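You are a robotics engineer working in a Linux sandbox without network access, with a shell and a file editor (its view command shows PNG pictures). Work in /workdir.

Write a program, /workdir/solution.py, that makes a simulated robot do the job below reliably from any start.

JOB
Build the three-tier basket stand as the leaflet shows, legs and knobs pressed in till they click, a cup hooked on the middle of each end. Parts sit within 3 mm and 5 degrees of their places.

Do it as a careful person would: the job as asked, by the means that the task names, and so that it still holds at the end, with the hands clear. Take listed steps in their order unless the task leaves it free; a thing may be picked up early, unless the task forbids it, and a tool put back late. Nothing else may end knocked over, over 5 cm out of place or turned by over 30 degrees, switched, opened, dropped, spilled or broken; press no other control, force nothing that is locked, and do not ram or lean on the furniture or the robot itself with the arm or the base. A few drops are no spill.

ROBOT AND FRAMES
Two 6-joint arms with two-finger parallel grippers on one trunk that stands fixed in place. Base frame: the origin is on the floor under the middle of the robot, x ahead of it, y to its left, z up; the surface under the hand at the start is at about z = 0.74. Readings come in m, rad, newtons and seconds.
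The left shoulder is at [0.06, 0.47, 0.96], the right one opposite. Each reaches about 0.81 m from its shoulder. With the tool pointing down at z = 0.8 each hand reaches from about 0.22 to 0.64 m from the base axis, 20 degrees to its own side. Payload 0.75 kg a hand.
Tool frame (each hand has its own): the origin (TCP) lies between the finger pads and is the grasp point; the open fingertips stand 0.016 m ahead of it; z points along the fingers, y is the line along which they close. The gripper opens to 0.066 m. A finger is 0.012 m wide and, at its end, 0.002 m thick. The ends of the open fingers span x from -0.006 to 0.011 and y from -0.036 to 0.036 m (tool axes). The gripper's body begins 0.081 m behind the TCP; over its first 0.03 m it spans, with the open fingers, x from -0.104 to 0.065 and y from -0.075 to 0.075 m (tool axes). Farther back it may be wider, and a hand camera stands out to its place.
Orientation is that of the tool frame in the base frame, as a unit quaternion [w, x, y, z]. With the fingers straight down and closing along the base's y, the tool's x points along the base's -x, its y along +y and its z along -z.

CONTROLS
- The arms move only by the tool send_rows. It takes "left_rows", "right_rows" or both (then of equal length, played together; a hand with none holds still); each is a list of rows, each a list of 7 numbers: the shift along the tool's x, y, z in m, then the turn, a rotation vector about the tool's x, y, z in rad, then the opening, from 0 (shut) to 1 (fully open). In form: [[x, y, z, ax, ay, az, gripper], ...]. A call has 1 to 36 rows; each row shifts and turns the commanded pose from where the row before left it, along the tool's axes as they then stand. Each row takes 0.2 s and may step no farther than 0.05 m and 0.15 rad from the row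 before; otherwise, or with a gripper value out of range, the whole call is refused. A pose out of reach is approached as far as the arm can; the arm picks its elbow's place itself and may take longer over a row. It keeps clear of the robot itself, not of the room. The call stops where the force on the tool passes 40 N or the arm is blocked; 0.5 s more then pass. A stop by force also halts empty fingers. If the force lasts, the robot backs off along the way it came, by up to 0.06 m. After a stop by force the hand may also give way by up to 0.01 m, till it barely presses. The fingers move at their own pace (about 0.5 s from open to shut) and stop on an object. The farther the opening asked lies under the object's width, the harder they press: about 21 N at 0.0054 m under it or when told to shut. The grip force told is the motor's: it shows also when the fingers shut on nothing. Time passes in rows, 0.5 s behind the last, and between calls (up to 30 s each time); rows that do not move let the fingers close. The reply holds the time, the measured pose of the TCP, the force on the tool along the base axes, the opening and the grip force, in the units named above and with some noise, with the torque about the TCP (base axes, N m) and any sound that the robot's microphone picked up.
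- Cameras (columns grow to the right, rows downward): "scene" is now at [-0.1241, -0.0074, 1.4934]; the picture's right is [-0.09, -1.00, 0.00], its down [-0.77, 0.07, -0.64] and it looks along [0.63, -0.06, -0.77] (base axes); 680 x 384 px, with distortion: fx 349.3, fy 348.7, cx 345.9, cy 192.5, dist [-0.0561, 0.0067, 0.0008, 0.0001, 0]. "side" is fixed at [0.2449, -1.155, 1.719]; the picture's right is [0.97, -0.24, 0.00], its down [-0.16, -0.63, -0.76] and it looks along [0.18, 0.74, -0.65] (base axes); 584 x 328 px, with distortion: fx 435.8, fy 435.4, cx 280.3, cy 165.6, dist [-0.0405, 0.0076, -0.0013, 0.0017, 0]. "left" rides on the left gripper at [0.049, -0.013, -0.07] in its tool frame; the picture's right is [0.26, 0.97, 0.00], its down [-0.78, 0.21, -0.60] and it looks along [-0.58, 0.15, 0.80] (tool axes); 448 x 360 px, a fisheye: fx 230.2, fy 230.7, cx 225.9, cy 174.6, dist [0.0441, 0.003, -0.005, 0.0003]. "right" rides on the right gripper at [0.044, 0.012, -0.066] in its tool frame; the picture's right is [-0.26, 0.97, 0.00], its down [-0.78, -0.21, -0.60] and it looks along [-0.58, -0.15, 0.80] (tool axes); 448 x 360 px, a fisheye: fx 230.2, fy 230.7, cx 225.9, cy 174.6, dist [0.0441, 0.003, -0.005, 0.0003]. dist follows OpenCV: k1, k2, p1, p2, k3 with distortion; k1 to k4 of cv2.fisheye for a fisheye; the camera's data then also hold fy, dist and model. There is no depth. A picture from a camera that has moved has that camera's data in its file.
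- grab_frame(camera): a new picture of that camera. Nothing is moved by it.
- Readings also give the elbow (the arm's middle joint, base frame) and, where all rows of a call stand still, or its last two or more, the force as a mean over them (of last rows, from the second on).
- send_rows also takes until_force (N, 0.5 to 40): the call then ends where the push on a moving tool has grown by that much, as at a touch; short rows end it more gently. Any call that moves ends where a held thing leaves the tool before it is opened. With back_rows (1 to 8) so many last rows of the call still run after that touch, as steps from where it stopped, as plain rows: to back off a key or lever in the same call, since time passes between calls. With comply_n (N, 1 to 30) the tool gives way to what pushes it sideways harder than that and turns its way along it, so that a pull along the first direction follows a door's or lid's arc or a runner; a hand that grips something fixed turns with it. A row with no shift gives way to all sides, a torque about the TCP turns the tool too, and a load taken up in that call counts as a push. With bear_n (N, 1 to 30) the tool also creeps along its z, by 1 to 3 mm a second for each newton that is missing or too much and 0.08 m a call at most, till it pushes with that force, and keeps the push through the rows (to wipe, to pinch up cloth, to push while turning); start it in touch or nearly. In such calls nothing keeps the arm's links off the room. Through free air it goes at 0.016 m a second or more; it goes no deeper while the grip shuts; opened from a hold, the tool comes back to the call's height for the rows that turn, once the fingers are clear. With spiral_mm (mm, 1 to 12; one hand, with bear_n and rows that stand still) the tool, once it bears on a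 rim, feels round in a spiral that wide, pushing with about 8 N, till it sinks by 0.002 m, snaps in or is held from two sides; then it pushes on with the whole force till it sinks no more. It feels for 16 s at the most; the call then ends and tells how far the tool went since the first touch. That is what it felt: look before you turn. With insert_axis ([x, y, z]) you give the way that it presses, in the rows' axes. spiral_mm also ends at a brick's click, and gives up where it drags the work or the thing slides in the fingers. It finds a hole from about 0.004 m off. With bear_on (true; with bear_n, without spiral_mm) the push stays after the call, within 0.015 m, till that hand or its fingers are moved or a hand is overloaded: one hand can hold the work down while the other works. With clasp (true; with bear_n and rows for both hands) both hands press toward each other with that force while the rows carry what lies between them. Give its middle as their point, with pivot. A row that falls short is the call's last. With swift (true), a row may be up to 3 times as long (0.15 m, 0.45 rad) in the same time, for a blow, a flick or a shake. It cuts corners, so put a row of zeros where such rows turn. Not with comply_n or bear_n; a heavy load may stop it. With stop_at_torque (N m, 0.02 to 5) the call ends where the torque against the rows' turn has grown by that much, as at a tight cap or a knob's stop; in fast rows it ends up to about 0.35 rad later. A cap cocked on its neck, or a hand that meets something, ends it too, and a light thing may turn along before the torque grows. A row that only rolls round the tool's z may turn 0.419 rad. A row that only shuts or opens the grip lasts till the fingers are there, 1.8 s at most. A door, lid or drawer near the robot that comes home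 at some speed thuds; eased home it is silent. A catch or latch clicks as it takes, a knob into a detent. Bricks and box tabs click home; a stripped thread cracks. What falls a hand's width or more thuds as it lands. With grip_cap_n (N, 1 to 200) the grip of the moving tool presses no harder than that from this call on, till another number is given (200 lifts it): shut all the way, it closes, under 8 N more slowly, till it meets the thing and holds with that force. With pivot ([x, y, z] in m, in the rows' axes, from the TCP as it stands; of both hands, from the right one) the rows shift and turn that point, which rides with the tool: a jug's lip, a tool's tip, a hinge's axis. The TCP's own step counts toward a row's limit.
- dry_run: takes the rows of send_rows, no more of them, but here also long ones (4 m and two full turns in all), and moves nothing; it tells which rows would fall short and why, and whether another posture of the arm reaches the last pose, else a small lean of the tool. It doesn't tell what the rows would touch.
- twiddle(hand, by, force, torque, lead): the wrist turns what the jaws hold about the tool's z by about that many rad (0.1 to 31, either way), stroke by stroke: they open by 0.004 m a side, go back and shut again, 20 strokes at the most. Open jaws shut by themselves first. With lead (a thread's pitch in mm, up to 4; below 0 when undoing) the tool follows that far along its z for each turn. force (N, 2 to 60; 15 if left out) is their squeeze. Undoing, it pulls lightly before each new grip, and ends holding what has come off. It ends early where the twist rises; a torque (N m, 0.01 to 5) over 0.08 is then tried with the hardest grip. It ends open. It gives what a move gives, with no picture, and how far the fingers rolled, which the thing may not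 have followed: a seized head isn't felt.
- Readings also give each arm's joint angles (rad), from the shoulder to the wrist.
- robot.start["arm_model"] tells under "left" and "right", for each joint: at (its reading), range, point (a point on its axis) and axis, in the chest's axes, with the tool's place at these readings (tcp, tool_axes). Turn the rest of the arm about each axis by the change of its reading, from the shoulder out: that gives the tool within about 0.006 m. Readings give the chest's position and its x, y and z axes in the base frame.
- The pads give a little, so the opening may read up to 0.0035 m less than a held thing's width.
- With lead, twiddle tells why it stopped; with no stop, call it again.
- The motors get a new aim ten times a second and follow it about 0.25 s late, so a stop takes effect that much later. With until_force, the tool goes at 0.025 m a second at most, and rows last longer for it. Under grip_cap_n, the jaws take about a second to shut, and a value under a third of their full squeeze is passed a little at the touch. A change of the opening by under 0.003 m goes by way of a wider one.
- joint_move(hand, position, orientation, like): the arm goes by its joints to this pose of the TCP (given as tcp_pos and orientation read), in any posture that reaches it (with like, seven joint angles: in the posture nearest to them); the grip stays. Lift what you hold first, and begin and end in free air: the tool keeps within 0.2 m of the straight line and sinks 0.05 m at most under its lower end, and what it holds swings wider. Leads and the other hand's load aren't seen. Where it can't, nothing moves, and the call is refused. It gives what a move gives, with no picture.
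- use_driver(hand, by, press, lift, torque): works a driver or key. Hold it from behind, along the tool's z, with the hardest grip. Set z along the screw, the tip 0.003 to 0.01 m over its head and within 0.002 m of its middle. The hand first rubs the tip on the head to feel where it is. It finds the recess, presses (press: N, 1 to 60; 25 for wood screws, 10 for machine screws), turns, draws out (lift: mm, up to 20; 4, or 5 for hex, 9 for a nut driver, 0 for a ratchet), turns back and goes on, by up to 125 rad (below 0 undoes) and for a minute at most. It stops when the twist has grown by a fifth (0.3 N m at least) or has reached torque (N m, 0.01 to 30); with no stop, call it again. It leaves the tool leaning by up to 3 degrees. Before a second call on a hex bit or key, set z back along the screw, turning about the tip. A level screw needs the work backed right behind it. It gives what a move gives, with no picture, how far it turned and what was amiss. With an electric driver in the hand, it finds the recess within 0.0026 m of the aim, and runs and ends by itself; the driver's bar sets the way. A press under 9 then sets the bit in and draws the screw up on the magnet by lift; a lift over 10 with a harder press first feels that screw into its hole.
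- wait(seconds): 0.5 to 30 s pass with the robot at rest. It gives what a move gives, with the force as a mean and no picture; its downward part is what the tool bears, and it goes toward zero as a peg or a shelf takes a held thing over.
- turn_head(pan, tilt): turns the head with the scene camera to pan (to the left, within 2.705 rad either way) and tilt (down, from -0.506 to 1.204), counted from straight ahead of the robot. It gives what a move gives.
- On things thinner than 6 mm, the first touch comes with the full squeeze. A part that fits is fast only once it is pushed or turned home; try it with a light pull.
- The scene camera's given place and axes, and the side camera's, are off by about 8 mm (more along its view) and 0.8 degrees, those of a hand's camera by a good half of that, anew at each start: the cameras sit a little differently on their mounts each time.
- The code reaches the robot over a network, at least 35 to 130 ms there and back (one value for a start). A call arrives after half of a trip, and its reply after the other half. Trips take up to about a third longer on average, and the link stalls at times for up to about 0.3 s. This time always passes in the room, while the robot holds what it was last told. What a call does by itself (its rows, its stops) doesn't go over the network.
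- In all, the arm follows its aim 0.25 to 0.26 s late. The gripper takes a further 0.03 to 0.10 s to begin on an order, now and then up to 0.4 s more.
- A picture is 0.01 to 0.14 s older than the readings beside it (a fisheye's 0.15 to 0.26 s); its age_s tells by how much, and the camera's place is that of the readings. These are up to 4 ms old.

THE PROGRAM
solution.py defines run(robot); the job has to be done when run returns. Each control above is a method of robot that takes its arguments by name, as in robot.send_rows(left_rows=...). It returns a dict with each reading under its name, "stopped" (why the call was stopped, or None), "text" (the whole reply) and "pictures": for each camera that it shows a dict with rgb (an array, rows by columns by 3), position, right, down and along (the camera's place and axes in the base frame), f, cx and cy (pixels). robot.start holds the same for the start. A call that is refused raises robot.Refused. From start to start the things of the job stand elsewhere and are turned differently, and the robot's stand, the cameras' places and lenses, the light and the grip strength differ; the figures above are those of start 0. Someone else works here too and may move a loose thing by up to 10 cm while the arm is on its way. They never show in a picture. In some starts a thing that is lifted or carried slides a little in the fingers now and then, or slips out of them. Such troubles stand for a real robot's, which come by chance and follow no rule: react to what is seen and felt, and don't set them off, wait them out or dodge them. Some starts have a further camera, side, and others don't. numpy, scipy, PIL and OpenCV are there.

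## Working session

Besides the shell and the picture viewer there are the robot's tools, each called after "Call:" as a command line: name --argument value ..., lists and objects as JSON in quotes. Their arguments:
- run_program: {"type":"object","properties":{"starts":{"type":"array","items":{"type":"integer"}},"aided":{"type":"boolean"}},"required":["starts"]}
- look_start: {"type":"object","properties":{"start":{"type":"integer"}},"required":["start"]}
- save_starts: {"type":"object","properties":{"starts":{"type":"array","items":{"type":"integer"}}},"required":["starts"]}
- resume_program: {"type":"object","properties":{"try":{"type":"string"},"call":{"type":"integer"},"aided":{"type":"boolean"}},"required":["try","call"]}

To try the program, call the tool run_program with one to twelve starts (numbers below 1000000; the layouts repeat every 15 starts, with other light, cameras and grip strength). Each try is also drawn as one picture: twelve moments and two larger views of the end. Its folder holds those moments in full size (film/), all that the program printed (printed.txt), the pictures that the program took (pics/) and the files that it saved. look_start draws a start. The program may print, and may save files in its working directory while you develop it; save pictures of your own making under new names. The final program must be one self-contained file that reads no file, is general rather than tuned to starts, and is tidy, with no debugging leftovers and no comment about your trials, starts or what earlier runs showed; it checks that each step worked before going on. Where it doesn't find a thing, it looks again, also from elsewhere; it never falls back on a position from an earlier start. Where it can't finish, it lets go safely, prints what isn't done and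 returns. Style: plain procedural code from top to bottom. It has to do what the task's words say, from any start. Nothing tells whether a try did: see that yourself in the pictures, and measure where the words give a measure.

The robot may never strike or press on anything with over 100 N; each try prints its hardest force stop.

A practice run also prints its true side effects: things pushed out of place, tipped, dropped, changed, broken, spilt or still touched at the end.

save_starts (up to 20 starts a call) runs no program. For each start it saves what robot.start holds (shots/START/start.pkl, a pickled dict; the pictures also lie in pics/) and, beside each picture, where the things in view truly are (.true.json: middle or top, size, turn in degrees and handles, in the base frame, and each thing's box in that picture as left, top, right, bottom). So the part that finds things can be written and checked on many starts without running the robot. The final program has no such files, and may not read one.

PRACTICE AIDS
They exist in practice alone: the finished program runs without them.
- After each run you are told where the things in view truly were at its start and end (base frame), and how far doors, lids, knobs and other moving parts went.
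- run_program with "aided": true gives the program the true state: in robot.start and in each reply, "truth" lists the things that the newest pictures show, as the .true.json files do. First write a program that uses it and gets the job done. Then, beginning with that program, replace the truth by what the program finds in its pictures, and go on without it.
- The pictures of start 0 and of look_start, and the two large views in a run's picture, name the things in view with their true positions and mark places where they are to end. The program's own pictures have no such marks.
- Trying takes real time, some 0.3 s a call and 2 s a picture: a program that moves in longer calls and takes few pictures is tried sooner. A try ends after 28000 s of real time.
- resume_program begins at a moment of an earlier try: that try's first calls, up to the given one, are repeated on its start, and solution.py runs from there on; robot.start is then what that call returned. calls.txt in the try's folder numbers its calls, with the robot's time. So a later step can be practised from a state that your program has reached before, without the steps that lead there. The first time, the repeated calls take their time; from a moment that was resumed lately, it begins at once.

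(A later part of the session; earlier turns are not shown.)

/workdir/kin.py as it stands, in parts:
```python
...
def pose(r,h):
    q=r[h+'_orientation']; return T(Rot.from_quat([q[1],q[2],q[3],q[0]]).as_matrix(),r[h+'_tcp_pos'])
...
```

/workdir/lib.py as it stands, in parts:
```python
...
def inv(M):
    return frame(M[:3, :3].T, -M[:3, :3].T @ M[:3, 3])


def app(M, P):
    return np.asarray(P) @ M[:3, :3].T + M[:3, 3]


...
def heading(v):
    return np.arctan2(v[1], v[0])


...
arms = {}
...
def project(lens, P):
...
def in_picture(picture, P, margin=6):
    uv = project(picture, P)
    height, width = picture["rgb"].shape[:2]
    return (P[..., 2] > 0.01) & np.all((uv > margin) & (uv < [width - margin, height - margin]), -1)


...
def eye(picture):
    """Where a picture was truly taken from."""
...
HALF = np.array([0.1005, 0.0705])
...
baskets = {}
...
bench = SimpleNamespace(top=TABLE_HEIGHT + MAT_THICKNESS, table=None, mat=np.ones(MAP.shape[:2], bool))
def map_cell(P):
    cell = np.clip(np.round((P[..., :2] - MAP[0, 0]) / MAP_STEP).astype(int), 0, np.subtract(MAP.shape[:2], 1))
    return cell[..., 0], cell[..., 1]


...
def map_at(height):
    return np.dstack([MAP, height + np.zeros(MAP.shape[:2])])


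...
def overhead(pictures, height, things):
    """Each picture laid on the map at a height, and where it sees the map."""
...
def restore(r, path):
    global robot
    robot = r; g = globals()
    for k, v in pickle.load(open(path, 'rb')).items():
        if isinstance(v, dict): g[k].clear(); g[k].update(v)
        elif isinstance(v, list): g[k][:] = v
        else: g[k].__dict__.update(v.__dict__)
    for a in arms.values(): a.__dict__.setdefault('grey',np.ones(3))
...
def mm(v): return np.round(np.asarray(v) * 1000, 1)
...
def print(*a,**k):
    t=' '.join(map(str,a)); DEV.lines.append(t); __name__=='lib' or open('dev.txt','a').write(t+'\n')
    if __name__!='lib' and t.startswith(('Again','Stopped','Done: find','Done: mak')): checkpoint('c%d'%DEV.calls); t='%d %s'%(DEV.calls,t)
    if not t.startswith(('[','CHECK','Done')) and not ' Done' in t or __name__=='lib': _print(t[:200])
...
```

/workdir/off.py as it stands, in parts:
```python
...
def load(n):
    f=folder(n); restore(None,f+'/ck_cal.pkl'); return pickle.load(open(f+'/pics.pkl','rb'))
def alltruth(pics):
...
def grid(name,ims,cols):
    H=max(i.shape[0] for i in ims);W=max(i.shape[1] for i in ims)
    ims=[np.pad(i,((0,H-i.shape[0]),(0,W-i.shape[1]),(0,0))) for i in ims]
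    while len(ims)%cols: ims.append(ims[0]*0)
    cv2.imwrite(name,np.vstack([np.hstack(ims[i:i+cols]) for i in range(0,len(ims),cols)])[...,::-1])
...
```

View /workdir/tmp/a.png

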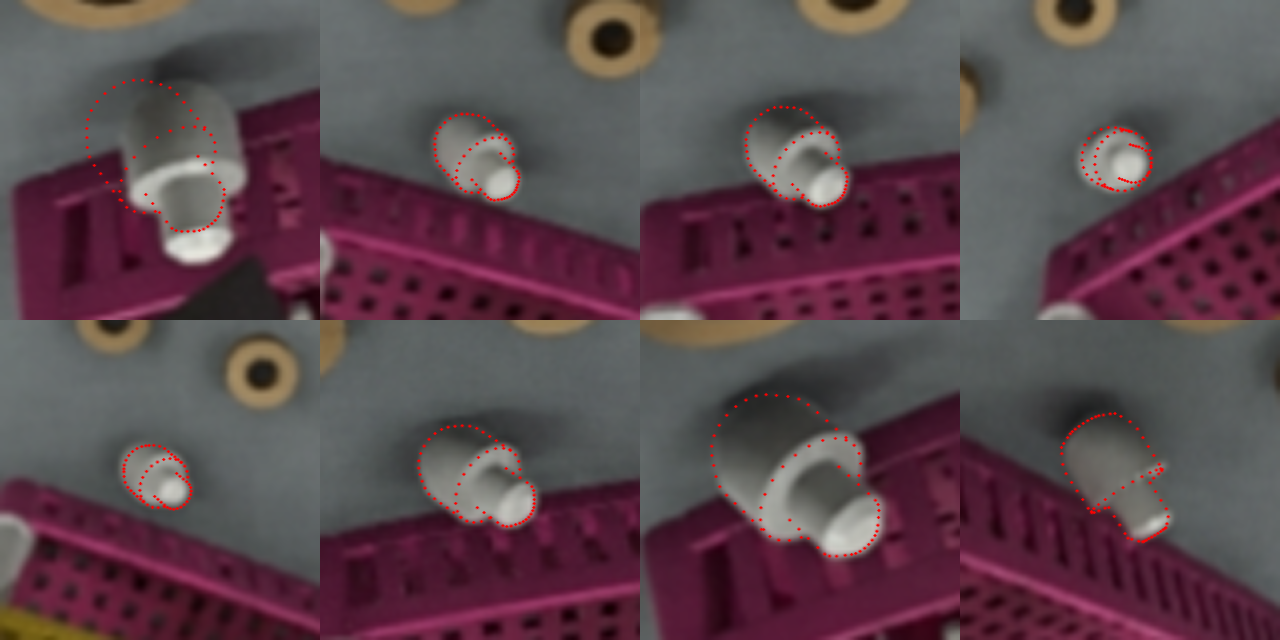

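```bash
cd /workdir; sed -n 1,330p src/h_job.py
```

```text
# ---------------------------------------------------------------- taking and setting down

def relocate(picture, part):
    """Draws a loose part's pose to a close picture. False if that doesn't show it there."""
    if part.kind == "basket":
        sighting = see_basket(picture, part.colour, part.pose)
        log("close", part, sighting)
        return sighting is not None and sighting.count[0] > 12 and apart(levelled(sighting), part.pose) < 0.006
    things = known(part)
    pose = best_shift([picture], part.kind, part.pose, things, level_steps(0.012, 0.001))[1]
    turn = [0.005, 0.005, 0.05] if part.kind == "cup" or lean(pose) > 0.3 else [1e-5] * 3
    pose = refine([picture], part.kind, pose, things, [0.003, 0.003, 0.0004] + turn, reaches=(4, 3, 2))
    score = likeness([picture], part.kind, pose, things)
    log("relocate", part, [picture], pose, score)
    if score > 0.35:
        part.pose = pose
    return score > 0.35


def lose(part, place):
    """Notes that a part's place isn't known any more, and where to seek it first."""
    part.pose, part.last, part.fitted = None, place, False


def holding(arm):
    if arm.held is None:
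        return False
    return (0.009 if arm.grasp.rough else max(arm.grasp.width - 0.004, 0.0008)) < arm.opening < arm.grasp.width + 0.003


def basket_in_hand(arm):
    """The pose in the tool at which the hand's own picture shows the held basket; else the one that it had."""
    sighting = see_basket(snap(arm), arm.held.colour, true_pose(arm) @ arm.in_hand)
    log("held", true_pose(arm) @ arm.in_hand, sighting)
    if trusted(sighting) or (sighting is not None and sighting.count[0] > 15 and sighting.surprise < 0.006):
        if abs((arm.mount @ sighting.pose @ inv(arm.gripped))[1, 3]) < 0.005:
            return arm.mount @ sighting.pose
    return arm.in_hand


def small_part_in_hand(arm):
    """The pose in the tool at which the hand's own picture shows the held part; else the one that it had."""
    picture, kind, tool = snap(arm), arm.held.kind, true_pose(arm)
    outward = unit(np.cross(EZ, tool[:3, 1]))
    axes = frame(np.c_[-outward, tool[:3, 1], np.cross(tool[:3, 1], outward)], app(tool, arm.grasp.at))
    steps, found = lattice([-0.001, -0.0015, -0.012], [0.001, 0.0015, 0.004], 0.0005) * [2, 1, 1], []
    oddness = np.linalg.norm(steps * [16, 8, 8], axis=1)
    steps, oddness = steps[oddness.argsort()] @ axes[:3, :3].T, np.sort(oddness)
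    for turn in [0] if kind == "knob" else np.arange(-4, 5) * 0.08:
        turned = axes @ frame(rot_y(turn)) @ inv(axes) @ tool @ arm.gripped
        merits = agreement([picture], kind, [moved(turned, step) for step in steps], []) - oddness - 0.11 * (turn != 0)
        found.append((merits.max(), turn, moved(turned, steps[merits.argmax()])))
    _, turn, pose = max(found, key=lambda f: f[0])
    pose = refine([picture], kind, pose, [], [0.0002, 0.001, 0.001, 0.002, 0.02 if turn else 0.002, 0.005], axes)
    score = agreement([picture], kind, [pose], [])[0]
    log("load", arm.held, [picture], pose, score, tool @ arm.gripped)
    return inv(tool) @ pose if score > 0.3 else arm.in_hand


def check_load(arm):
    """Measures whether the held part has slid or turned in the fingers."""
    if not holding(arm):
        raise Setback("the %s has slipped out" % arm.held.name)
    if not arm.grasp.rough:
        arm.in_hand = basket_in_hand(arm) if arm.held.kind == "basket" else small_part_in_hand(arm)


def let_go(arm, pose):
    """Opens the hand round a part that has come to that pose, and draws the hand back."""
    relax(arm)
    set_grip(arm, arm.grasp.opening)
    arm.held.pose, arm.held = pose, None
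    slide(arm, backed(true_pose(arm), 0.05), 0.08)


def come_to(arm, goal, grasp):
    """Brings the open fingers along their own line to a true pose."""
    line_up(arm, backed(goal, 0.027), -goal[:3, 2], grasp.at, 0.0015)
    if not advance(arm, goal, 0.008, 0.005) and not advance(arm, goal, 0.011, 0.007):
        slide(arm, backed(goal, 0.05))
        raise Setback("something is in the way of the %s hand" % arm.name)
    for _ in range(2):
        if apart(true_pose(arm), goal) > 0.0015:
            slide(arm, goal)


def grip(part, hold, planned):
    """Looks closely at a part, comes to it and shuts the fingers. The hold was chosen for the planned pose."""
    arm, grasp, stance = hold.arm, hold.grasp, inv(planned) @ hold.stance
    if apart(part.pose, planned) < 0.012:
        travel(arm, backed(part.pose @ stance @ grasp.pose, 0.05))
        if not relocate(snap(arm), part):
            lose(part, planned)
    if part.pose is None or apart(part.pose, planned) >= 0.012:
        raise Setback("the %s isn't where it was" % part.name)
    goal = part.pose @ stance @ grasp.pose
    come_to(arm, goal, grasp)
    arm.in_hand = arm.gripped = shift(gap(inv(true_pose(arm)) @ goal) * [1, 0, 1, 0, 1, 0]) @ inv(grasp.pose)
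    set_grip(arm, 0)
    arm.held, arm.grasp = part, grasp
    heard.clear()
    log("grip", arm, goal)
    if not holding(arm):
        let_go(arm, part.pose)
        lose(part, part.pose)
        raise Setback("the fingers missed the %s" % part.name)


def take(part, hold):
    """Picks a part up, unless the hand has it already."""
    arm, planned = hold.arm, part.pose
    if arm.held is part:
        return
    park(other(arm))
    set_grip(arm, hold.grasp.opening)
    if part.kind == "basket":
        locate_basket(arm, part)
    grip(part, hold, planned)
    part.taken_from = part.pose
    slide(arm, moved(true_pose(arm), 0.028 * EZ))
    check_load(arm)


def pose_to_set(arm, goal):
    """The tool's pose at which the held part is at the goal or a pose that looks alike."""
    for hold in serving([present_hold(arm)], arm.held, goal, obstacles()):
        return hold.stance @ hold.grasp.pose
    raise Setback("the %s hand can't bring the %s there" % (arm.name, arm.held.name))


def set_down(arm, pose):
    travel(arm, moved(pose_to_set(arm, pose), 0.028 * EZ))
    check_load(arm)
    goal = pose_to_set(arm, pose)
    if arm.held.kind == "leg" and lean(pose) < 0.1:
        line_up(arm, moved(goal, 0.017 * EZ), EZ, arm.in_hand[:3, 3])
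        if not sink(arm, moved(goal, 0.002 * EZ), 2):
            slide(arm, moved(goal, 0.028 * EZ))
            raise Setback("the leg missed its holder")
    else:
        slide(arm, moved(goal, 0.009 * EZ))
        advance(arm, moved(goal, -0.003 * EZ), 0.003, 0.002)
    part = arm.held
    let_go(arm, moved(pose, (true_pose(arm) - goal)[:3, 3] * [1, 1, 0]))
    if lean(pose) > 0.5:
        lose(part, pose)


def free_spots(part, room):
    """Lists of poses in which a small part can rest well clear of all else: standing, and lying."""
    size = np.linalg.norm(np.ptp(BOUNDS[part.kind], axis=0)[:3 if part.kind == "leg" else 2]) / 2
    flat = sum(cv2.erode(area.astype(np.uint8), disc(2 * size + 0.04)) for area in (bench.mat, bench.table & ~bench.mat)) > 0
    spots = [xy for xy in MAP[::7, ::7][flat[::7, ::7]]
             if (np.linalg.norm(room[:, :2] - xy, axis=1) - room[:, 3]).min() > size + 0.028]
    turns = [rot_z(k * np.pi / 4) for k in range(8)]
    standing = [resting(part.kind, R, xy, ground(xy)) for xy in spots for R in (turns if part.kind == "cup" else turns[:1])]
    if part.kind == "leg":
        standing = [moved(h.pose, 0.001 * EZ) for h in known() if h.kind == "holder"
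                    and all(apart(h.pose, p.pose) > 0.02 for p in known(part) if p.kind != "holder")]
    sides = FALLEN[part.kind][:4 if part.kind == "cup" else 1]
    return standing, [resting(part.kind, R @ side, xy, ground(xy)) for xy in spots for R in turns for side in sides]


def stop_over(part, takings, settings, later):
    """One of the takings, and a place to which it brings a part so that one of the settings can take it on. Or None."""
    def remoteness(pose):
        reach = [min(np.linalg.norm(pose[:2, 3] - h.arm.shoulder[:2]) for h in (some[0], some[-1]))
                 for some in (takings, settings)]
        return max(*reach, 0.5) + 0.2 * apart(pose, part.pose)

    room = obstacles(part)
    for spots in free_spots(part, np.vstack([room, later])) if takings and settings else ():
        plans = []
        for pose in sorted(spots, key=remoteness)[:240]:
            first = serving(takings, part, pose, room)
            second = first and serving(settings, part, pose, later)
            if second:
                plans.append((first[0].cost + second[0].cost, first[0], pose))
            if len(plans) == 12:
                break
        if plans:
            return min(plans, key=lambda plan: plan[0])[1:]
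    return None


def takings_of(part, squeeze=0.0):
    """The holds by which a part can be picked up, if the fingers may brush its neighbours by so much."""
    if carrier() is not None:
        return [present_hold(carrier())]
    return serving(holds(part), part, part.pose, obstacles(part) - [0, 0, 0, squeeze])


def nudges(part):
    """Hands and poses from which shut fingertips can push a part to where it can be gripped, and the way to go."""
    room, own, centre = obstacles(part), placed(BALLS[part.kind], part.pose), middle(part.kind, part.pose)
    least, everything = min(0, spacing(own, room)) - 0.002, obstacles()
    for length, k in itertools.product((0.035, 0.07, 0.13, 0.2), range(24)):
        along = rot_z(k * np.pi / 12) @ EX
        swept = [own + np.r_[distance * along, 0] for distance in np.linspace(0.1, 1, 10) * length]
        if not all(spacing(P, room) > least and ground(P).max() <= ground(own).max() for P in swept):
            continue
        if bench.table[map_cell(swept[-1])].all() and serving(holds(part), part, moved(part.pose, 0.7 * length * along), room):
            behind = centre - (((centre - own[:, :3]) @ along + own[:, 3]).max() + 0.011) * along
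            behind[2], way = floor_under(behind) + 0.005, (length + 0.008) * along
            for arm, turn, tilt in itertools.product(arms.values(), (0, -0.5, 0.5, -1, 1), (0.15, 0.45, 0.75, 1.0)):
                R = pointing(heading(behind - arm.shoulder) + turn, tilt)
                M = frame(R, behind - R @ NAIL_END)
                passed = [(M, everything), (moved(M, 0.04 * EZ), everything), (moved(M, way / 2), room), (moved(M, way), room)]
                if all(strain(arm, W) < 1.5 and clearance(W, 0, things) > 0 for W, things in passed):
                    yield arm, M, way


def nudge(part, arm, start, way):
    """Sets the shut fingertips down behind a part and pushes it along."""
    park(other(arm))
    set_grip(arm, 0)
    travel(arm, moved(start, 0.04 * EZ))
    advance(arm, start, 0.007, 0.006)
    lose(part, moved(part.pose, way))
    advance(arm, moved(start, way), 0.012, 0.02)
    slide(arm, moved(true_pose(arm), 0.05 * EZ - 0.01 * unit(way)))


def relay(part, settings, later):
    """Moves a small part to a place from which one of the settings can take it on, or at least to a better one."""
    for squeeze in (0, 0.003, 0.006):
        takings = takings_of(part, squeeze)
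        for wanted in (settings, [h for h in holds(part) if h.cost < 1], holds(part)):
            plan = stop_over(part, takings, wanted, later)
            if plan is not None:
                log("relay", part, *plan)
                take(part, plan[0])
                return set_down(plan[0].arm, plan[1])
    for plan in nudges(part) if carrier() is None else ():
        log("drag", plan[0].name, plan[1][:3, 3], plan[2])
        return nudge(part, *plan)
    raise GiveUp("no hand can bring the %s to its place" % part.name)


def hand_over(basket, takings, goal):
    """Passes a basket in the air from the hand that gets at it to the one that gets at its place."""
    def takers(giver, tool, pose):
        choices = [h for h in holds(basket) if h.arm is not giver]
        choices = serving(choices, basket, pose, np.vstack([room, arm_balls(giver, tool)]))
        choices = serving([h for h in choices if apart(h.stance @ h.grasp.pose, tool) > 0.18], basket, goal, room)
        return [h for h in choices if clearance(h.stance @ h.grasp.pose, 0, room, (basket, inv(h.grasp.pose))) > 0.03]

    def plans():
        for x, z in itertools.product((0.31, 0.27, 0.36), (0.13, 0.25)):
            pose = frame(rot_z(np.pi / 2), [x, 0, bench.top + z])
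            for hold in serving(takings, basket, pose, room)[:40]:
                tool = best_stance(hold.arm, basket, hold.grasp, pose, room)[1] @ hold.grasp.pose
                if abs(tool[1, 3]) > 0.09 and takers(hold.arm, tool, pose):
                    yield hold, pose

    room = obstacles(basket)
    for hold, pose in plans():
        giver, taker = hold.arm, other(hold.arm)
        log("relay", basket, hold, pose)
        take(basket, hold)
        travel(giver, pose_to_set(giver, pose))
        set_grip(taker, FULL_OPENING)
        sighting = sight(taker, basket, true_pose(giver) @ giver.in_hand)
        if sighting is not None:
            basket.pose = levelled(sighting)
            for hold in takers(giver, true_pose(giver), basket.pose):
                set_grip(taker, hold.grasp.opening)
                grip(basket, hold, basket.pose)
                let_go(giver, basket.pose)
                return park(giver)
        raise Setback("the %s can't be passed on" % basket.name)
    raise GiveUp("no hand can bring the %s to its place" % basket.name)


def carrier():
    return next((arm for arm in arms.values() if arm.held is not None), None)


def fetch(part, goal):
    """Gets a part into a hand that can set it at the goal, if need be by way of other places. Gives the arm."""
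    for _ in range(5):
        recover()
        room, arm, takings = obstacles(part), carrier(), takings_of(part)
        direct = serving(takings, part, goal, room)
        log("plan", part, direct[0] if direct else None, arm)
        if direct and arm is not None:
            return arm
        if direct:
            take(part, direct[0])
        elif part.kind == "basket":
            hand_over(part, takings, goal)
        else:
            relay(part, serving(holds(part), part, goal, room), room)
    raise Setback("the %s can't be taken the right way" % part.name)


def put_away(arm):
    """Sets what a hand holds on a free spot, or else where it was taken from."""
    part, here = arm.held, true_pose(arm)
    if part.kind == "basket":
        return set_down(fetch(part, part.taken_from), part.taken_from)
    for spots in free_spots(part, obstacles()) + ([part.taken_from],):
        for pose in sorted(spots, key=lambda pose: apart(pose, here))[:200]:
            if any(hold.cost < 2 for hold in serving([present_hold(arm)], part, pose, obstacles())):
                return set_down(arm, pose)


# ---------------------------------------------------------------- fitting a part

def press_home(arm):
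    """Bears down ever harder on the held part. True if it has clicked."""
    q = arm.q
    for force in (4, 8, 12):
        if "snap" not in heard:
            press(arm, q, force)
            log("press", arm, true_pose(arm, q) @ arm.in_hand)
    if "snap" not in heard:
        relax(arm)
    return "snap" in heard


def grip_higher(arm):
    """Takes hold anew of a part that stands in a tube, so that it straightens and the fingertips clear the rim."""
    pose = true_pose(arm) @ arm.in_hand
    set_grip(arm, arm.opening + 0.008)
    slide(arm, moved(true_pose(arm), 0.003 * EZ), free=False)
    set_grip(arm, 0)
    arm.in_hand = arm.gripped = inv(true_pose(arm)) @ pose
    log("regrip", arm.opening)
```

```bash
cd /workdir; sed -n 331,625p src/h_job.py
```

```text
def press_in(arm, basket, corner):
    """Presses the held leg or knob into a basket's tube till it clicks."""
    part = arm.held
    if "snap" not in heard:
        locate_basket(arm, basket, app(basket.pose, TUBES[corner] * 0.5))
        travel(arm, moved(pose_to_set(arm, seat(basket, corner)), 0.028 * EZ))
        check_load(arm)
        goal = pose_to_set(arm, seat(basket, corner))
        line_up(arm, moved(goal, 0.015 * EZ), EZ, arm.in_hand[:3, 3])
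        entered = sink(arm, moved(goal, 0.002 * EZ), 3)
        log("enter", arm, seat(basket, corner))
        if not entered:
            relax(arm)
        elif not press_home(arm):
            grip_higher(arm)
            press_home(arm)
        if "snap" not in heard:
            slide(arm, moved(true_pose(arm), 0.014 * EZ))
            if "snap" not in heard:
                raise Setback("the %s %s" % (part.name, "didn't click" if entered else "missed its hole"))
            advance(arm, goal)
    part.fitted = True
    let_go(arm, seat(basket, corner))
    if "snap" not in heard:
        part.fitted = False
        raise Setback("the %s has come loose" % part.name)
    log("done", arm, part)


def highest_tube(pose, place):
    """How far the highest of a basket's tubes is above its place."""
    return (app(pose, TUBES) - app(place, TUBES))[:, 2].max()


def stack(arm, lower):
    """Sets the held basket on the legs that stand in the lower one; puts it back if it misses one."""
    basket, place = arm.held, moved(lower.pose, TIER * EZ)
    travel(arm, moved(pose_to_set(arm, place), 0.04 * EZ))
    check_load(arm)
    goal = pose_to_set(arm, place)
    place = goal @ arm.in_hand
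    line_up(arm, moved(goal, 0.019 * EZ), EZ, arm.in_hand[:3, 3])
    sink(arm, moved(goal, 0.001 * EZ), 2)
    check_load(arm)
    log("highest", mm(highest_tube(true_pose(arm) @ arm.in_hand, place)))
    if highest_tube(true_pose(arm) @ arm.in_hand, place) > 0.008:
        slide(arm, moved(goal, 0.04 * EZ))
        put_away(arm)
        raise Setback("the %s missed a leg" % basket.name)
    let_go(arm, place)
    sighting = sight(arm, basket, place)
    log("held", place, sighting)
    if sighting is None or highest_tube(eye(sighting.picture) @ sighting.pose, place) > 0.006:
        raise Setback("the %s doesn't sit on its legs" % basket.name)
    basket.fitted = True
    shift_to(basket, levelled(sighting))
    log("done", arm, basket)


def hang(arm, basket, end):
    """Hooks the held cup over a basket's end: brings its side against the wall, and lowers it along that."""
    cup, place = arm.held, hanger(basket, end)
    outward, hook = -place[:3, 0], frame(p=[CUP_HALF[0], 0, CUP_HEIGHT])
    tipped = place @ hook @ frame(rot_y(0.025)) @ inv(hook)
    travel(arm, moved(pose_to_set(arm, tipped), 0.028 * EZ + 0.006 * outward))
    check_load(arm)
    goal = pose_to_set(arm, tipped)
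    line_up(arm, moved(goal, 0.021 * EZ + 0.004 * outward), EZ, middle("cup", arm.in_hand))
    for push in (0.002, 0.0045, 0.007):
        advance(arm, moved(goal, 0.02 * EZ - push * outward))
        log("enter", arm, place)
        for _ in range(2):
            if (true_pose(arm) - goal)[2, 3] > 0.0095:
                advance(arm, moved(goal, 0.006 * EZ - push * outward))
                log("enter", arm, place)
        if (true_pose(arm) - goal)[2, 3] < 0.0095:
            break
        slide(arm, moved(true_pose(arm), 0.007 * EZ))
    else:
        slide(arm, moved(goal, 0.028 * EZ))
        raise Setback("the cup's hook missed the rim")
    trim(arm, goal, place[:3, 1])
    advance(arm, moved(true_pose(arm), (goal - true_pose(arm))[2, 3] * EZ))
    log("enter", arm, place)
    cup.fitted = True
    let_go(arm, place)


def beside_middle(pictures, cup, place):
    """How well pictures show a cup hanging about at a place, and how far beside it."""
    things, hook = known(cup), place @ frame(p=[HOOK_REACH, 0, CUP_HEIGHT])
    pose = best_shift(pictures, "cup", place, things, np.outer(np.arange(-20, 21) * 0.001, place[:3, 1]))[1]
    pose = refine(pictures, "cup", pose, things, [0.0005, 0.003, 0.001, 0.002, 0.005, 0.002], hook)
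    log("hung", pictures, None, place, pose, agreement(pictures, "cup", [pose], things)[0])
    return agreement(pictures, "cup", [pose], things)[0], (inv(place) @ pose)[1, 3]


def see_hung(cup, basket, end):
    """How far a cup hangs beside the middle of a basket's end, measured against the basket in two pictures that agree."""
    point, sightings, shown, agreeing = app(basket.pose, [end * 0.08, 0, RIM]), [], [], []
    for arm in sorted(arms.values(), key=lambda a: np.linalg.norm(true_pose(a)[:3, 3] - point)):
        park(other(arm))
        set_grip(arm, FULL_OPENING)
        for picture in look_at(arm, point, 5, square_to=0.5 * basket.pose[:3, 1], flattest=0.75):
            sighting = see_basket(picture, basket.colour, basket.pose)
            if trusted(sighting):
                sightings.append(sighting)
                picture = dict(picture, eye=basket.pose @ inv(sighting.pose))
                score, off = beside_middle([picture], cup, hanger(basket, end))
                if score > SURE:
                    shown.append((picture, off))
                    agreeing = [earlier for earlier, its_off in shown if abs(its_off - off) < 0.003]
            if len(agreeing) > 1:
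                break
        if agreeing:
            break
    if not sightings:
        raise Setback("the %s can't be made out" % basket.name)
    if not agreeing:
        lose(cup, hanger(basket, end))
        raise Setback("the cup doesn't hang on the basket")
    off = beside_middle(agreeing, cup, hanger(basket, end))[1]
    cup.pose = hanger(basket, end) @ frame(p=off * EY)
    shift_to(basket, levelled(min(sightings, key=lambda s: s.surprise)))
    return off


def centre_cup(cup, basket, end):
    """Slides a hung cup along the rim by shutting the fingers on it. Lifted, it would take the basket along."""
    aim = 0.0
    for attempt in range(5):
        off = see_hung(cup, basket, end)
        if abs(off) < 0.0012 + 0.0003 * attempt:
            return
        aim = np.clip(aim - 0.8 * off * (attempt > 0), off - 0.005, off + 0.005)
        place = hanger(basket, end) @ frame(p=aim * EY)
        choices = serving([h for h in holds(cup) if abs(h.grasp.pose[1, 1]) > 0.9], cup, place, obstacles(cup))
        if not choices:
            break
        arm, grasp = choices[0].arm, choices[0].grasp
        goal = place @ grasp.pose
        park(other(arm))
        set_grip(arm, grasp.opening)
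        travel(arm, backed(goal, 0.05))
        come_to(arm, goal, grasp)
        trim(arm, goal, place[:3, 1])
        set_grip(arm, 0)
        set_grip(arm, grasp.opening)
        slide(arm, backed(true_pose(arm), 0.05), 0.08)
    print("The cup hangs about %.0f mm beside the middle." % (1000 * abs(off)))


# ---------------------------------------------------------------- the job

def find_dropped(basket):
    """Finds a basket that has slipped out of the hand, onto the legs or the table."""
    on_legs = moved(top_basket().pose, TIER * EZ)
    below = moved(level(basket.last), (bench.top - basket.last[2, 3]) * EZ)
    basket.pose = on_legs if np.linalg.norm((on_legs - below)[:2, 3]) < 0.02 else below
    arm = min(arms.values(), key=lambda a: np.linalg.norm(a.shoulder - basket.pose[:3, 3]))
    park(other(arm))
    set_grip(arm, FULL_OPENING)
    locate_basket(arm, basket)


def recover():
    """Makes sure of what each hand holds after a setback, and seeks what is lost."""
    for arm in arms.values():
        if arm.held is not None and not holding(arm):
            lose(arm.held, true_pose(arm) @ arm.in_hand)
            arm.held = None
    for part in parts:
        if part.pose is None and carrier() is not None and carrier().held is part:
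            part.pose = true_pose(carrier()) @ carrier().in_hand
        elif part.pose is None and part.kind == "basket":
            find_dropped(part)
        elif part.pose is None:
            search(part.last[:2, 3])


def persist(step, *details):
    """Does a step, and begins it again after a setback; now and then with the part taken anew."""
    for attempt in range(1, 13):
        try:
            arm = carrier()
            if attempt % 4 == 0 and arm is not None and holding(arm) and "snap" not in heard:
                part = arm.held
                put_away(arm)
                if arm.held is None:
                    lose(part, part.pose)
            recover()
            return step(*details)
        except (Setback, np.linalg.LinAlgError) as trouble:
            print("Again, since %s." % trouble)
    raise GiveUp("it went wrong too often")


def nearest_part(kind, places):
    """The part that a hand holds, or else the loose one for the first of the places, leaving suitable ones for the others."""
    if carrier() is not None:
        return carrier().held
    loose = [p for p in known() if p.kind == kind and not p.fitted]
    return loose[linear_sum_assignment([[apart(place, p.pose) ** 2 for p in loose] for place in places])[1][0]]


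def fill_corner(kind, basket):
    corners = sorted(empty_corners(basket), key=lambda c: -round(seat(basket, c)[0, 3], 1))
    if corners:
        places = [seat(basket, c) for c in corners]
        press_in(fetch(nearest_part(kind, places), places[0]), basket, corners[0])


def fill_corners(kind, colour):
    while empty_corners(baskets[colour]):
        persist(fill_corner, kind, baskets[colour])


def put_on(basket, lower):
    if carrier() is None:
        arm = min(arms.values(), key=lambda a: np.linalg.norm(a.shoulder - lower.pose[:3, 3]))
        park(other(arm))
        locate_basket(arm, lower)
    stack(fetch(basket, moved(lower.pose, TIER * EZ)), lower)


def add_basket(colour, lower):
    persist(put_on, baskets[colour], baskets[lower])


def hook_on(basket, end):
    cups = [p for p in parts if p.kind == "cup"]
    if not any(p.fitted and apart(p.pose, hanger(basket, end)) < 0.03 for p in cups):
        ends = [end] + [-end] * (sum(not p.fitted for p in cups) - 1)
        cup, arm = nearest_part("cup", [hanger(basket, e) for e in ends]), carrier()
        settings = serving(holds(cup), cup, hanger(basket, end), obstacles(cup))
        looker = other(arm) if arm is not None else settings[0].arm if settings else arms["right"]
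        park(other(looker))
        set_grip(looker, FULL_OPENING)
        locate_basket(looker, basket, app(basket.pose, [end * 0.04, 0, RIM]))
        hang(fetch(cup, hanger(basket, end)), basket, end)
    cup = min(cups, key=lambda p: apart(p.pose, hanger(basket, end)))
    centre_cup(cup, basket, end)
    log("done", None, cup)


def add_cup(end, colour):
    persist(hook_on, baskets[colour], end)


def clear_the_way():
    """Moves the knobs and cups that no hand would get at beside the finished stand."""
    tiers = [moved(baskets["pink"].pose, k * TIER * EZ) for k in range(3)]
    stand = [placed(BALLS["basket"], M) for M in tiers]
    stand += [placed(BALLS["leg"], M @ frame(p=tube - PEG_LENGTH * EZ)) for M in tiers[:2] for tube in TUBES]
    top = SimpleNamespace(pose=tiers[2])
    for part in [p for p in parts if p.kind in ("knob", "cup")]:
        later = np.vstack([obstacles(part, *[p for p in parts if p.kind in ("leg", "basket")])] + stand)
        if all(hold.cost > 2 for hold in serving(holds(part), part, part.pose, later)):
            places = [seat(top, c) for c in range(4)] if part.kind == "knob" else [hanger(top, e) for e in (-1, 1)]
            settings = serving(holds(part), part, min(places, key=lambda place: apart(place, part.pose)), later)
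            relay(part, settings, later)


STEPS = [("finding the parts", survey), ("making room", persist, clear_the_way),
         ("the lower legs", fill_corners, "leg", "pink"), ("the yellow basket", add_basket, "yellow", "pink"),
         ("the upper legs", fill_corners, "leg", "yellow"), ("the green basket", add_basket, "green", "yellow"),
         ("the knobs", fill_corners, "knob", "green"),
         ("the first cup", add_cup, -1, "green"), ("the second cup", add_cup, 1, "green")]


def withdraw():
    """Leaves the hands empty and clear of the work."""
    for last_try, arm in itertools.product((False, False, True), arms.values()):
        try:
            if holding(arm) and "snap" not in heard and not last_try:
                put_away(arm)
            if arm.held is not None:
                advance(arm, moved(true_pose(arm), (bench.top - true_pose(arm)[2, 3]) * EZ))
                let_go(arm, true_pose(arm) @ arm.in_hand)
            park(arm)
        except (GiveUp, Setback, robot.Refused) as trouble:
            print("While clearing away, %s." % trouble)


def run(robot):
    begin(robot)
    for done, (name, step, *details) in enumerate(STEPS):
        try:
            step(*details)
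        except Exception as trouble:
            print("Stopped, since %s. Not done: %s." % (trouble, ", ".join(s[0] for s in STEPS[done:])))
            break
        print("Done: %s." % name)
    withdraw()
```

```bash
cd /workdir; cat t_mc.py; echo ------; cat t_fall.py; echo -----; cat exp18.py; echo ----; cat edit.py; cat dry.sh
```

```text
from t_dry import *
import t_dry
kind=sys.argv[1]; rng=np.random.default_rng(int(sys.argv[2])); bad=[]
def trial(s,k):
    restore(None,'runs/032_start%d/ck_%s.pkl'%(s,{'knob':'basket3','cup':'knob4','leg':'basket2'}[kind])); out.clear()
    for a in arms.values(): a.held=None; a.q=readings(a,frame(pointing(a.side*0.3,0),[0.33,-a.side*0.45,1.05]))
    part=rng.choice([p for p in parts if p.kind==kind and not p.fitted]); old=part.pose; room=obstacles(part)
    while True:
        xy=old[:2,3]+rng.uniform(.03,.1)*rot_z(rng.uniform(0,7))[:2,0]
        R=rot_z(rng.uniform(0,7))@(np.eye(3) if kind=='cup' and len(sys.argv)<5 else FALLEN[kind][rng.integers(4) if kind=='cup' else 0])
        pose=resting(kind,R,xy,ground(xy)); own=placed(BALLS[kind],pose)
        if bench.table[map_cell(xy)] and xy[0]>.26 and floor_under(xy)==ground(xy) and (np.linalg.norm(own[:,None,:3]-room[:,:3],axis=2)-own[:,None,3]-room[:,3]).min()>0.001: break
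    part.pose=pose; b=baskets['yellow' if kind=='leg' else 'green']
    goal=min([hanger(b,e) for e in(-1,1)] if kind=='cup' else [seat(b,c) for c in range(4)],key=lambda g:apart(g,old)); t=time.time()
    try: fetch(part,goal); res='ok'
    except (GiveUp,Setback) as e:
        res='FAIL '+str(e)[:25]+' takings %d'%len(serving(holds(part),part,pose,room)); bad.append((s,pose,[p is part for p in parts].index(True)))
    near=(np.linalg.norm(own[:,None,:3]-room[:,:3],axis=2)-own[:,None,3]-room[:,3]).min()
    if res!='ok' or time.time()-t>30: print(s,mm(xy).round(),'yaw %.1f gap %.0f'%(heading(R[:,2]),near*1000),res,' '.join(out),'%.0fs'%(time.time()-t),flush=True)
n=int(sys.argv[3])
for k in range(n): trial([15,16,18,19,20,21,22,23,24,25][k%10],k)
print('failed',len(bad),'of',n); pickle.dump(bad,open('tmp/bad_%s%s.pkl'%(kind,sys.argv[2]),'wb'))
------
from t_dry import *
CASES=[('040_start41',277),('040_start47',185),('040_start48',339),('040_start50',218),('040_start43',648),('040_start44',648)]
for f,c in CASES:
    restore(None,'runs/%s/ck_c%d.pkl'%(f,c)); out.clear()
    for a in arms.values(): a.held=None; a.q=readings(a,frame(pointing(a.side*0.3,0),[0.33,-a.side*0.45,1.05]))
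    for part in [p for p in parts if not p.fitted and p.kind!='holder' and lean(p.pose)>.4]:
        b=top_basket(); room=obstacles(part); t=time.time()
        goals=[hanger(b,e) for e in(-1,1) if all(apart(p.pose,hanger(b,e))>.03 for p in parts if p.fitted)] if part.kind=='cup' else open_seats()
        goal=min(goals,key=lambda g:apart(g,part.pose)); own=placed(BALLS[part.kind],part.pose)
        near=(np.linalg.norm(own[:,None,:3]-room[:,:3],axis=2)-own[:,None,3]-room[:,3]).min()
        print(f,part.kind,mm(middle(part.kind,part.pose)),'R',(part.pose[:3,:3].T*100).round().astype(int).tolist(),'gap %.0f'%(near*1000),'pink',mm(baskets['pink'].pose[:3,3]),'takings',len(serving(holds(part),part,part.pose,room)),'settings',len(serving(holds(part),part,goal,room)))
        try: fetch(part,goal); res='ok'
        except (GiveUp,Setback) as e: res='FAIL '+str(e)
        print('   ',res,' '.join(out),'%.0fs'%(time.time()-t),flush=True)
-----
def test(r):
    C={50:218,44:648}
    def when(s,c): return float([l for l in open('/workdir/runs/040_start%d/calls.txt'%s) if l.split()[0]==str(c)][0].split()[1])
    s=min(C,key=lambda s:abs(when(s,C[s])-r.start['t']))
    r=resume(r,'040_start%d/ck_c%d.pkl'%(s,C[s]))
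    for part in [p for p in parts if p.kind!='holder' and not p.fitted and lean(p.pose)>.5][:3]:
      for k in range(2):
        plan=next(nudges(part),None)
        if plan:
            before=middle(part.kind,part.pose); ax=part.pose[:3,2]; nudge(part,*plan); recover()
            print('dragged',part.kind,'axis',(ax*10).round(),'asked',mm(plan[2]),'got',mm(middle(part.kind,part.pose)-before),(part.pose[:3,2]*10).round())
----
def sub(f,a,b):
    s=open(f).read(); assert s.count(a)==1,(f,a,s.count(a)); open(f,'w').write(s.replace(a,b))
def between(f,a,b,new):
    s=open(f).read(); i=s.index(a); j=s.index(b,i) if b else len(s); open(f,'w').write(s[:i]+new+s[j:])
python3 t_dry.py 9 0 1 2 3 4 5 6 > tmp/s1.txt 2>&1 & python3 t_dry.py 7 8 10 11 12 13 14 > tmp/s2.txt 2>&1; wait; cat tmp/s1.txt tmp/s2.txt | grep -v '^ *$' | awk '!s[$0]++' | cut -c1-320 | tail -50
```

```bash
cd /workdir; for n in 82; do head -40 runs/053_start$n/dev.txt | cut -c1-260; done
```

```text
[71] found leg 0.73[ 563. -160.  751.]/0 0.71[564. 179. 751.]/0 0.69[ 563. -254.  750.]/0 0.69[564. 226. 751.]/0 0.67[ 563. -207.  750.]/0 0.67[ 563. -301.  750.]/0 0.66[564. 132. 750.]/0 0.57[565. 273. 751.]/0 0.37[314.  69. 748.]/0 0.28[314.  73. 741.]/0
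[71] found cup 0.80[548. 348. 750.]/1 0.14x[ 506. -147.  754.]/21 0.07[ 520. -331.  743.]/9
[71] found knob 0.74[313.  69. 749.]/0 0.72[364. 192. 750.]/0 0.65[397.  59. 749.]/0 0.61[395. 101. 749.]/0 0.39[314.  65. 741.]/0 0.07x[756. 279. 739.]/0 0.06x[674. 275. 737.]/0 0.00[276. 274. 740.]/0 0.00x[561. 272. 745.]/0 0.00x[561. 132. 743.]/0
[79] found cup 0.14x[ 505. -147.  754.]/19 0.00[545. 353. 734.]/6
[105] found cup 0.15[410. -41. 751.]/9 0.12[ 498. -133.  742.]/8 0.12[ 551. -350.  755.]/6 0.00[545. 353. 734.]/6
[132] found cup 0.19[ 506. -158.  767.]/91 0.12[ 498. -133.  742.]/8 0.12[ 551. -350.  755.]/6 0.00[516. 340. 748.]/0
Again, since a cup isn't to be found.
CHECKPOINT c132 call 132 t 268.8 cpu 98
[200] found leg 0.74[565. 132. 749.]/0 0.71[ 563. -160.  749.]/0 0.69[ 563. -255.  749.]/0 0.68[564. 179. 750.]/0 0.68[ 563. -208.  749.]/0 0.67[ 563. -302.  749.]/0 0.65[565. 226. 750.]/0 0.62[566. 274. 750.]/0 0.32[314.  69. 748.]/0 0.26[315.  73. 738.]/0
[200] found cup 0.83[ 476. -472.  739.]/0 0.82[549. 347. 746.]/0
[200] found knob 0.67[397.  60. 748.]/0 0.67[314.  69. 748.]/0 0.65[395. 102. 748.]/0 0.60[366. 191. 746.]/0 0.34[314.  66. 742.]/0 0.00[634.  15. 737.]/0 0.00[634. -16. 736.]/0 0.00[632. -64. 736.]/0 0.00[632. -33. 737.]/0 0.00[660. 288. 739.]/0
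Done: finding the parts.
CHECKPOINT c200 call 200 t 389.4 cpu 137
Done: making room.
CHECKPOINT c200 call 200 t 389.4 cpu 138
[200] plan leg at [ 563.3 -207.5  749. ] right cost 0.69 tilt 0.3
[203] relocate leg 0.73 [-0.3  0.  -0.3  0.   0.   0. ]
[204] lineup [-0.6  3.5  1.6] F[-1.  1.  2.]
[205] lineup [-0.7  2.3  0.1] F[-6.  1.  1.]
[206] lineup [0.1 1.1 0.5] F[-5.  1.  0.]
[207] advance [ 0.8 -0.6  1.5] F[-3.  0.  0.]
[208] advance [ 1.3 -0.9  0.5] F[ 0. -0.  1.]
[209] advance [-0.3 -0.3 -1. ] F[-4.  1.  1.]
[210] advance [-0.5 -0.7 -0.9] F[-5. -0.  1.]
[211] grip 14.6 [ 0.  -0.2  1.4]
[213] load leg 0.58 [ 1.   0.1 -0.7 -2.1  0.1  0.8]
[217] load leg 0.66 [ 1.1  0.2 -1.  -1.4  0.9  0.8]
[218] lineup [-1.3 -0.8 -0.4] F[-5.  1.  0.]
[219] lineup [ 0.3  0.8 -0.5] F[2. 0. 1.]
[220] advance [0.6 0.  2.2] F[0. 0. 2.]
[221] advance [ 0.9 -0.2  2.5] F[-3. -0.  3.]
[222] advance [ 1.7 -0.4  5. ] F[ 1. -1.  8.]
[223] stir [-2.9  0.1 -5.7] F[-7.  1. -0.]
[224] advance [0.8 0.2 1.3] F[ 0. -0.  1.]
[225] advance [0.6 0.3 1. ] F[-2. -0.  3.]
[225] enter [0.3 0.6 3. ] F[-1.2 -1.3  2.7] set()
[226] send_rows HEARD snap STOPPED None
[226] press [ 0.3 -0.1 -1.2] F[-1.5 -1.4  8.3] {'snap'}
CHECKPOINT leg1 call 229 t 461.1 cpu 140
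[229] done leg
```

```bash
cd /workdir; cat > t8.py <<'E'
from off import *
f='runs/053_start82'
restore(None,f+'/ck_c132.pkl')
print({a.name:(a.grey*100).round() for a in arms.values()})
for c,b in baskets.items(): print(c,mm(b.pose[:3,3]),heading(b.pose[:3,0]))
print('table at cup',bench.table[map_cell(np.array([.476,-.472]))], bench.top)
allp=[p for p in pickle.load(open(f+'/pics.pkl','rb')) if p['call']<=132]
c=np.array([.476,-.472,.76]); ims=[]
for p in allp:
    d=np.linalg.norm(eye(p)[:3,3]-c)
    if in_picture(p,app(inv(eye(p)),c[None]))[0] and d<0.46:
        uv=project(p,app(inv(eye(p)),c))
        im=cv2.resize(cv2.getRectSubPix(p['rgb'],(128,128),tuple(map(float,uv))),None,fx=2,fy=2,interpolation=cv2.INTER_CUBIC)
        cv2.putText(im,'%d %.2f'%(p['call'],d),(2,12),0,0.45,(255,255,0),1); ims.append(im)
m=np.dstack([bench.table,bench.mat,bench.mat]).astype(np.uint8)*200
ims=ims[:9]+[cv2.resize(m[::-1,::-1],(256,128))]
grid('tmp/a.png',ims,5)
E
python3 t8.py
```

```text
{'left': array([10000.,  9800.,  8900.]), 'right': array([11400.,  9800.,  8000.])}
pink [498.4 -14.2 747.5] 1.5670022483010668
yellow [404.1 348.2 747.5] 1.3313925406798464
green [ 408.2 -269.4  747.5] 1.567674325652142
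table at cup False 0.747528641340954
```

View /workdir/tmp/a.png

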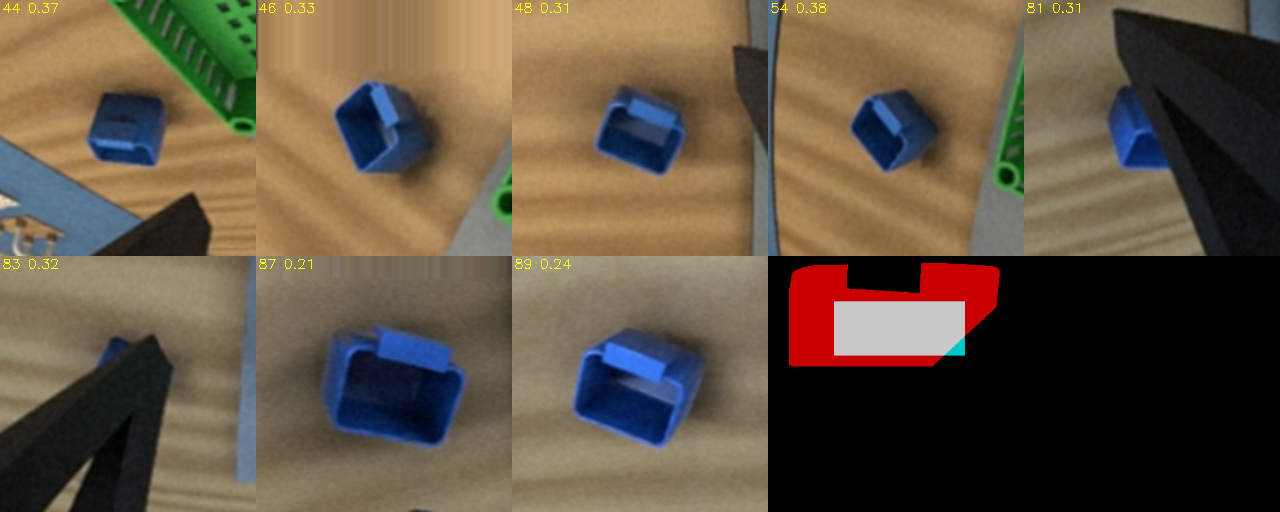

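```bash
cd /workdir; grep -n "def balanced" -A12 src/*.py; grep -n "def snap" -A16 src/*.py; cat > t8.py <<'E'
from off import *
f='runs/053_start82'
restore(None,f+'/ck_c200.pkl')
print({a.name:(a.grey).round() for a in arms.values()})
restore(None,f+'/ck_c132.pkl')
allp=[p for p in pickle.load(open(f+'/pics.pkl','rb')) if p['call']<=72 and p['hand']=='right']
pink=baskets['pink'].pose
outside = (np.abs(app(inv(pink), map_at(0))[..., :2]) - HALF).max(2)
ims=[]
for p,(rgb,seen) in zip(allp,overhead(allp,pink[2,3],baskets.values())):
    m=seen&(abs(outside-.03)<.015)
    print(p['call'],m.sum(),np.median(rgb[m],0) if m.sum() else '')
    ims.append(cv2.resize(p['rgb'],None,fx=.6,fy=.6))
grid('tmp/a.png',ims,5)
E
python3 t8.py
```

```text
src/c_vision.py:46:def balanced(picture, grey):
src/c_vision.py-47-    """A picture without the colour cast that makes grey things look so."""
src/c_vision.py-48-    return dict(picture, rgb=np.clip(picture["rgb"] * (grey.mean() / grey) + 0.5, 0, 255).astype(np.uint8))
src/c_vision.py-49-
src/c_vision.py-50-
src/c_vision.py-51-def snap(arm):
src/c_vision.py-52-    """A picture of the hand's camera, with the joint readings that belong to it."""
src/c_vision.py-53-    picture = balanced(grab(arm.name), arm.grey)
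src/c_vision.py-54-    picture.update(hand=arm.name, q=ik(arm, camera_frame(picture) @ inv(arm.stated_mount)), opening=arm.opening)
src/c_vision.py-55-    return picture
src/c_vision.py-56-
src/c_vision.py-57-
src/c_vision.py-58-def eye(picture):
src/c_vision.py:51:def snap(arm):
src/c_vision.py-52-    """A picture of the hand's camera, with the joint readings that belong to it."""
src/c_vision.py-53-    picture = balanced(grab(arm.name), arm.grey)
src/c_vision.py-54-    picture.update(hand=arm.name, q=ik(arm, camera_frame(picture) @ inv(arm.stated_mount)), opening=arm.opening)
src/c_vision.py-55-    return picture
src/c_vision.py-56-
src/c_vision.py-57-
src/c_vision.py-58-def eye(picture):
src/c_vision.py-59-    """Where a picture was truly taken from."""
src/c_vision.py-60-    if "eye" in picture:
src/c_vision.py-61-        return picture["eye"]
src/c_vision.py-62-    if "hand" not in picture:
src/c_vision.py-63-        return camera_frame(picture)
src/c_vision.py-64-    arm = arms[picture["hand"]]
src/c_vision.py-65-    return true_pose(arm, picture["q"]) @ arm.mount
src/c_vision.py-66-
src/c_vision.py-67-
{'left': array([103.,  99.,  88.]), 'right': array([106.,  98.,  85.])}
44 808 [109. 110. 104.]
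46 915 [115. 110. 101.]
48 0 
50 6 [202.  192.5 178. ]
52 1102 [113. 107.  99.]
54 906 [102. 100.  93.]
56 2103 [110. 106. 102.]
58 1568 [113. 107. 100.]
60 1408 [100.  98.  92.]
62 1500 [117. 109. 100.]
64 1671 [116. 111. 105.]
66 1239 [98. 96. 93.]
68 1688 [101.  98.  91.]
70 1799 [106. 102.  97.]
```

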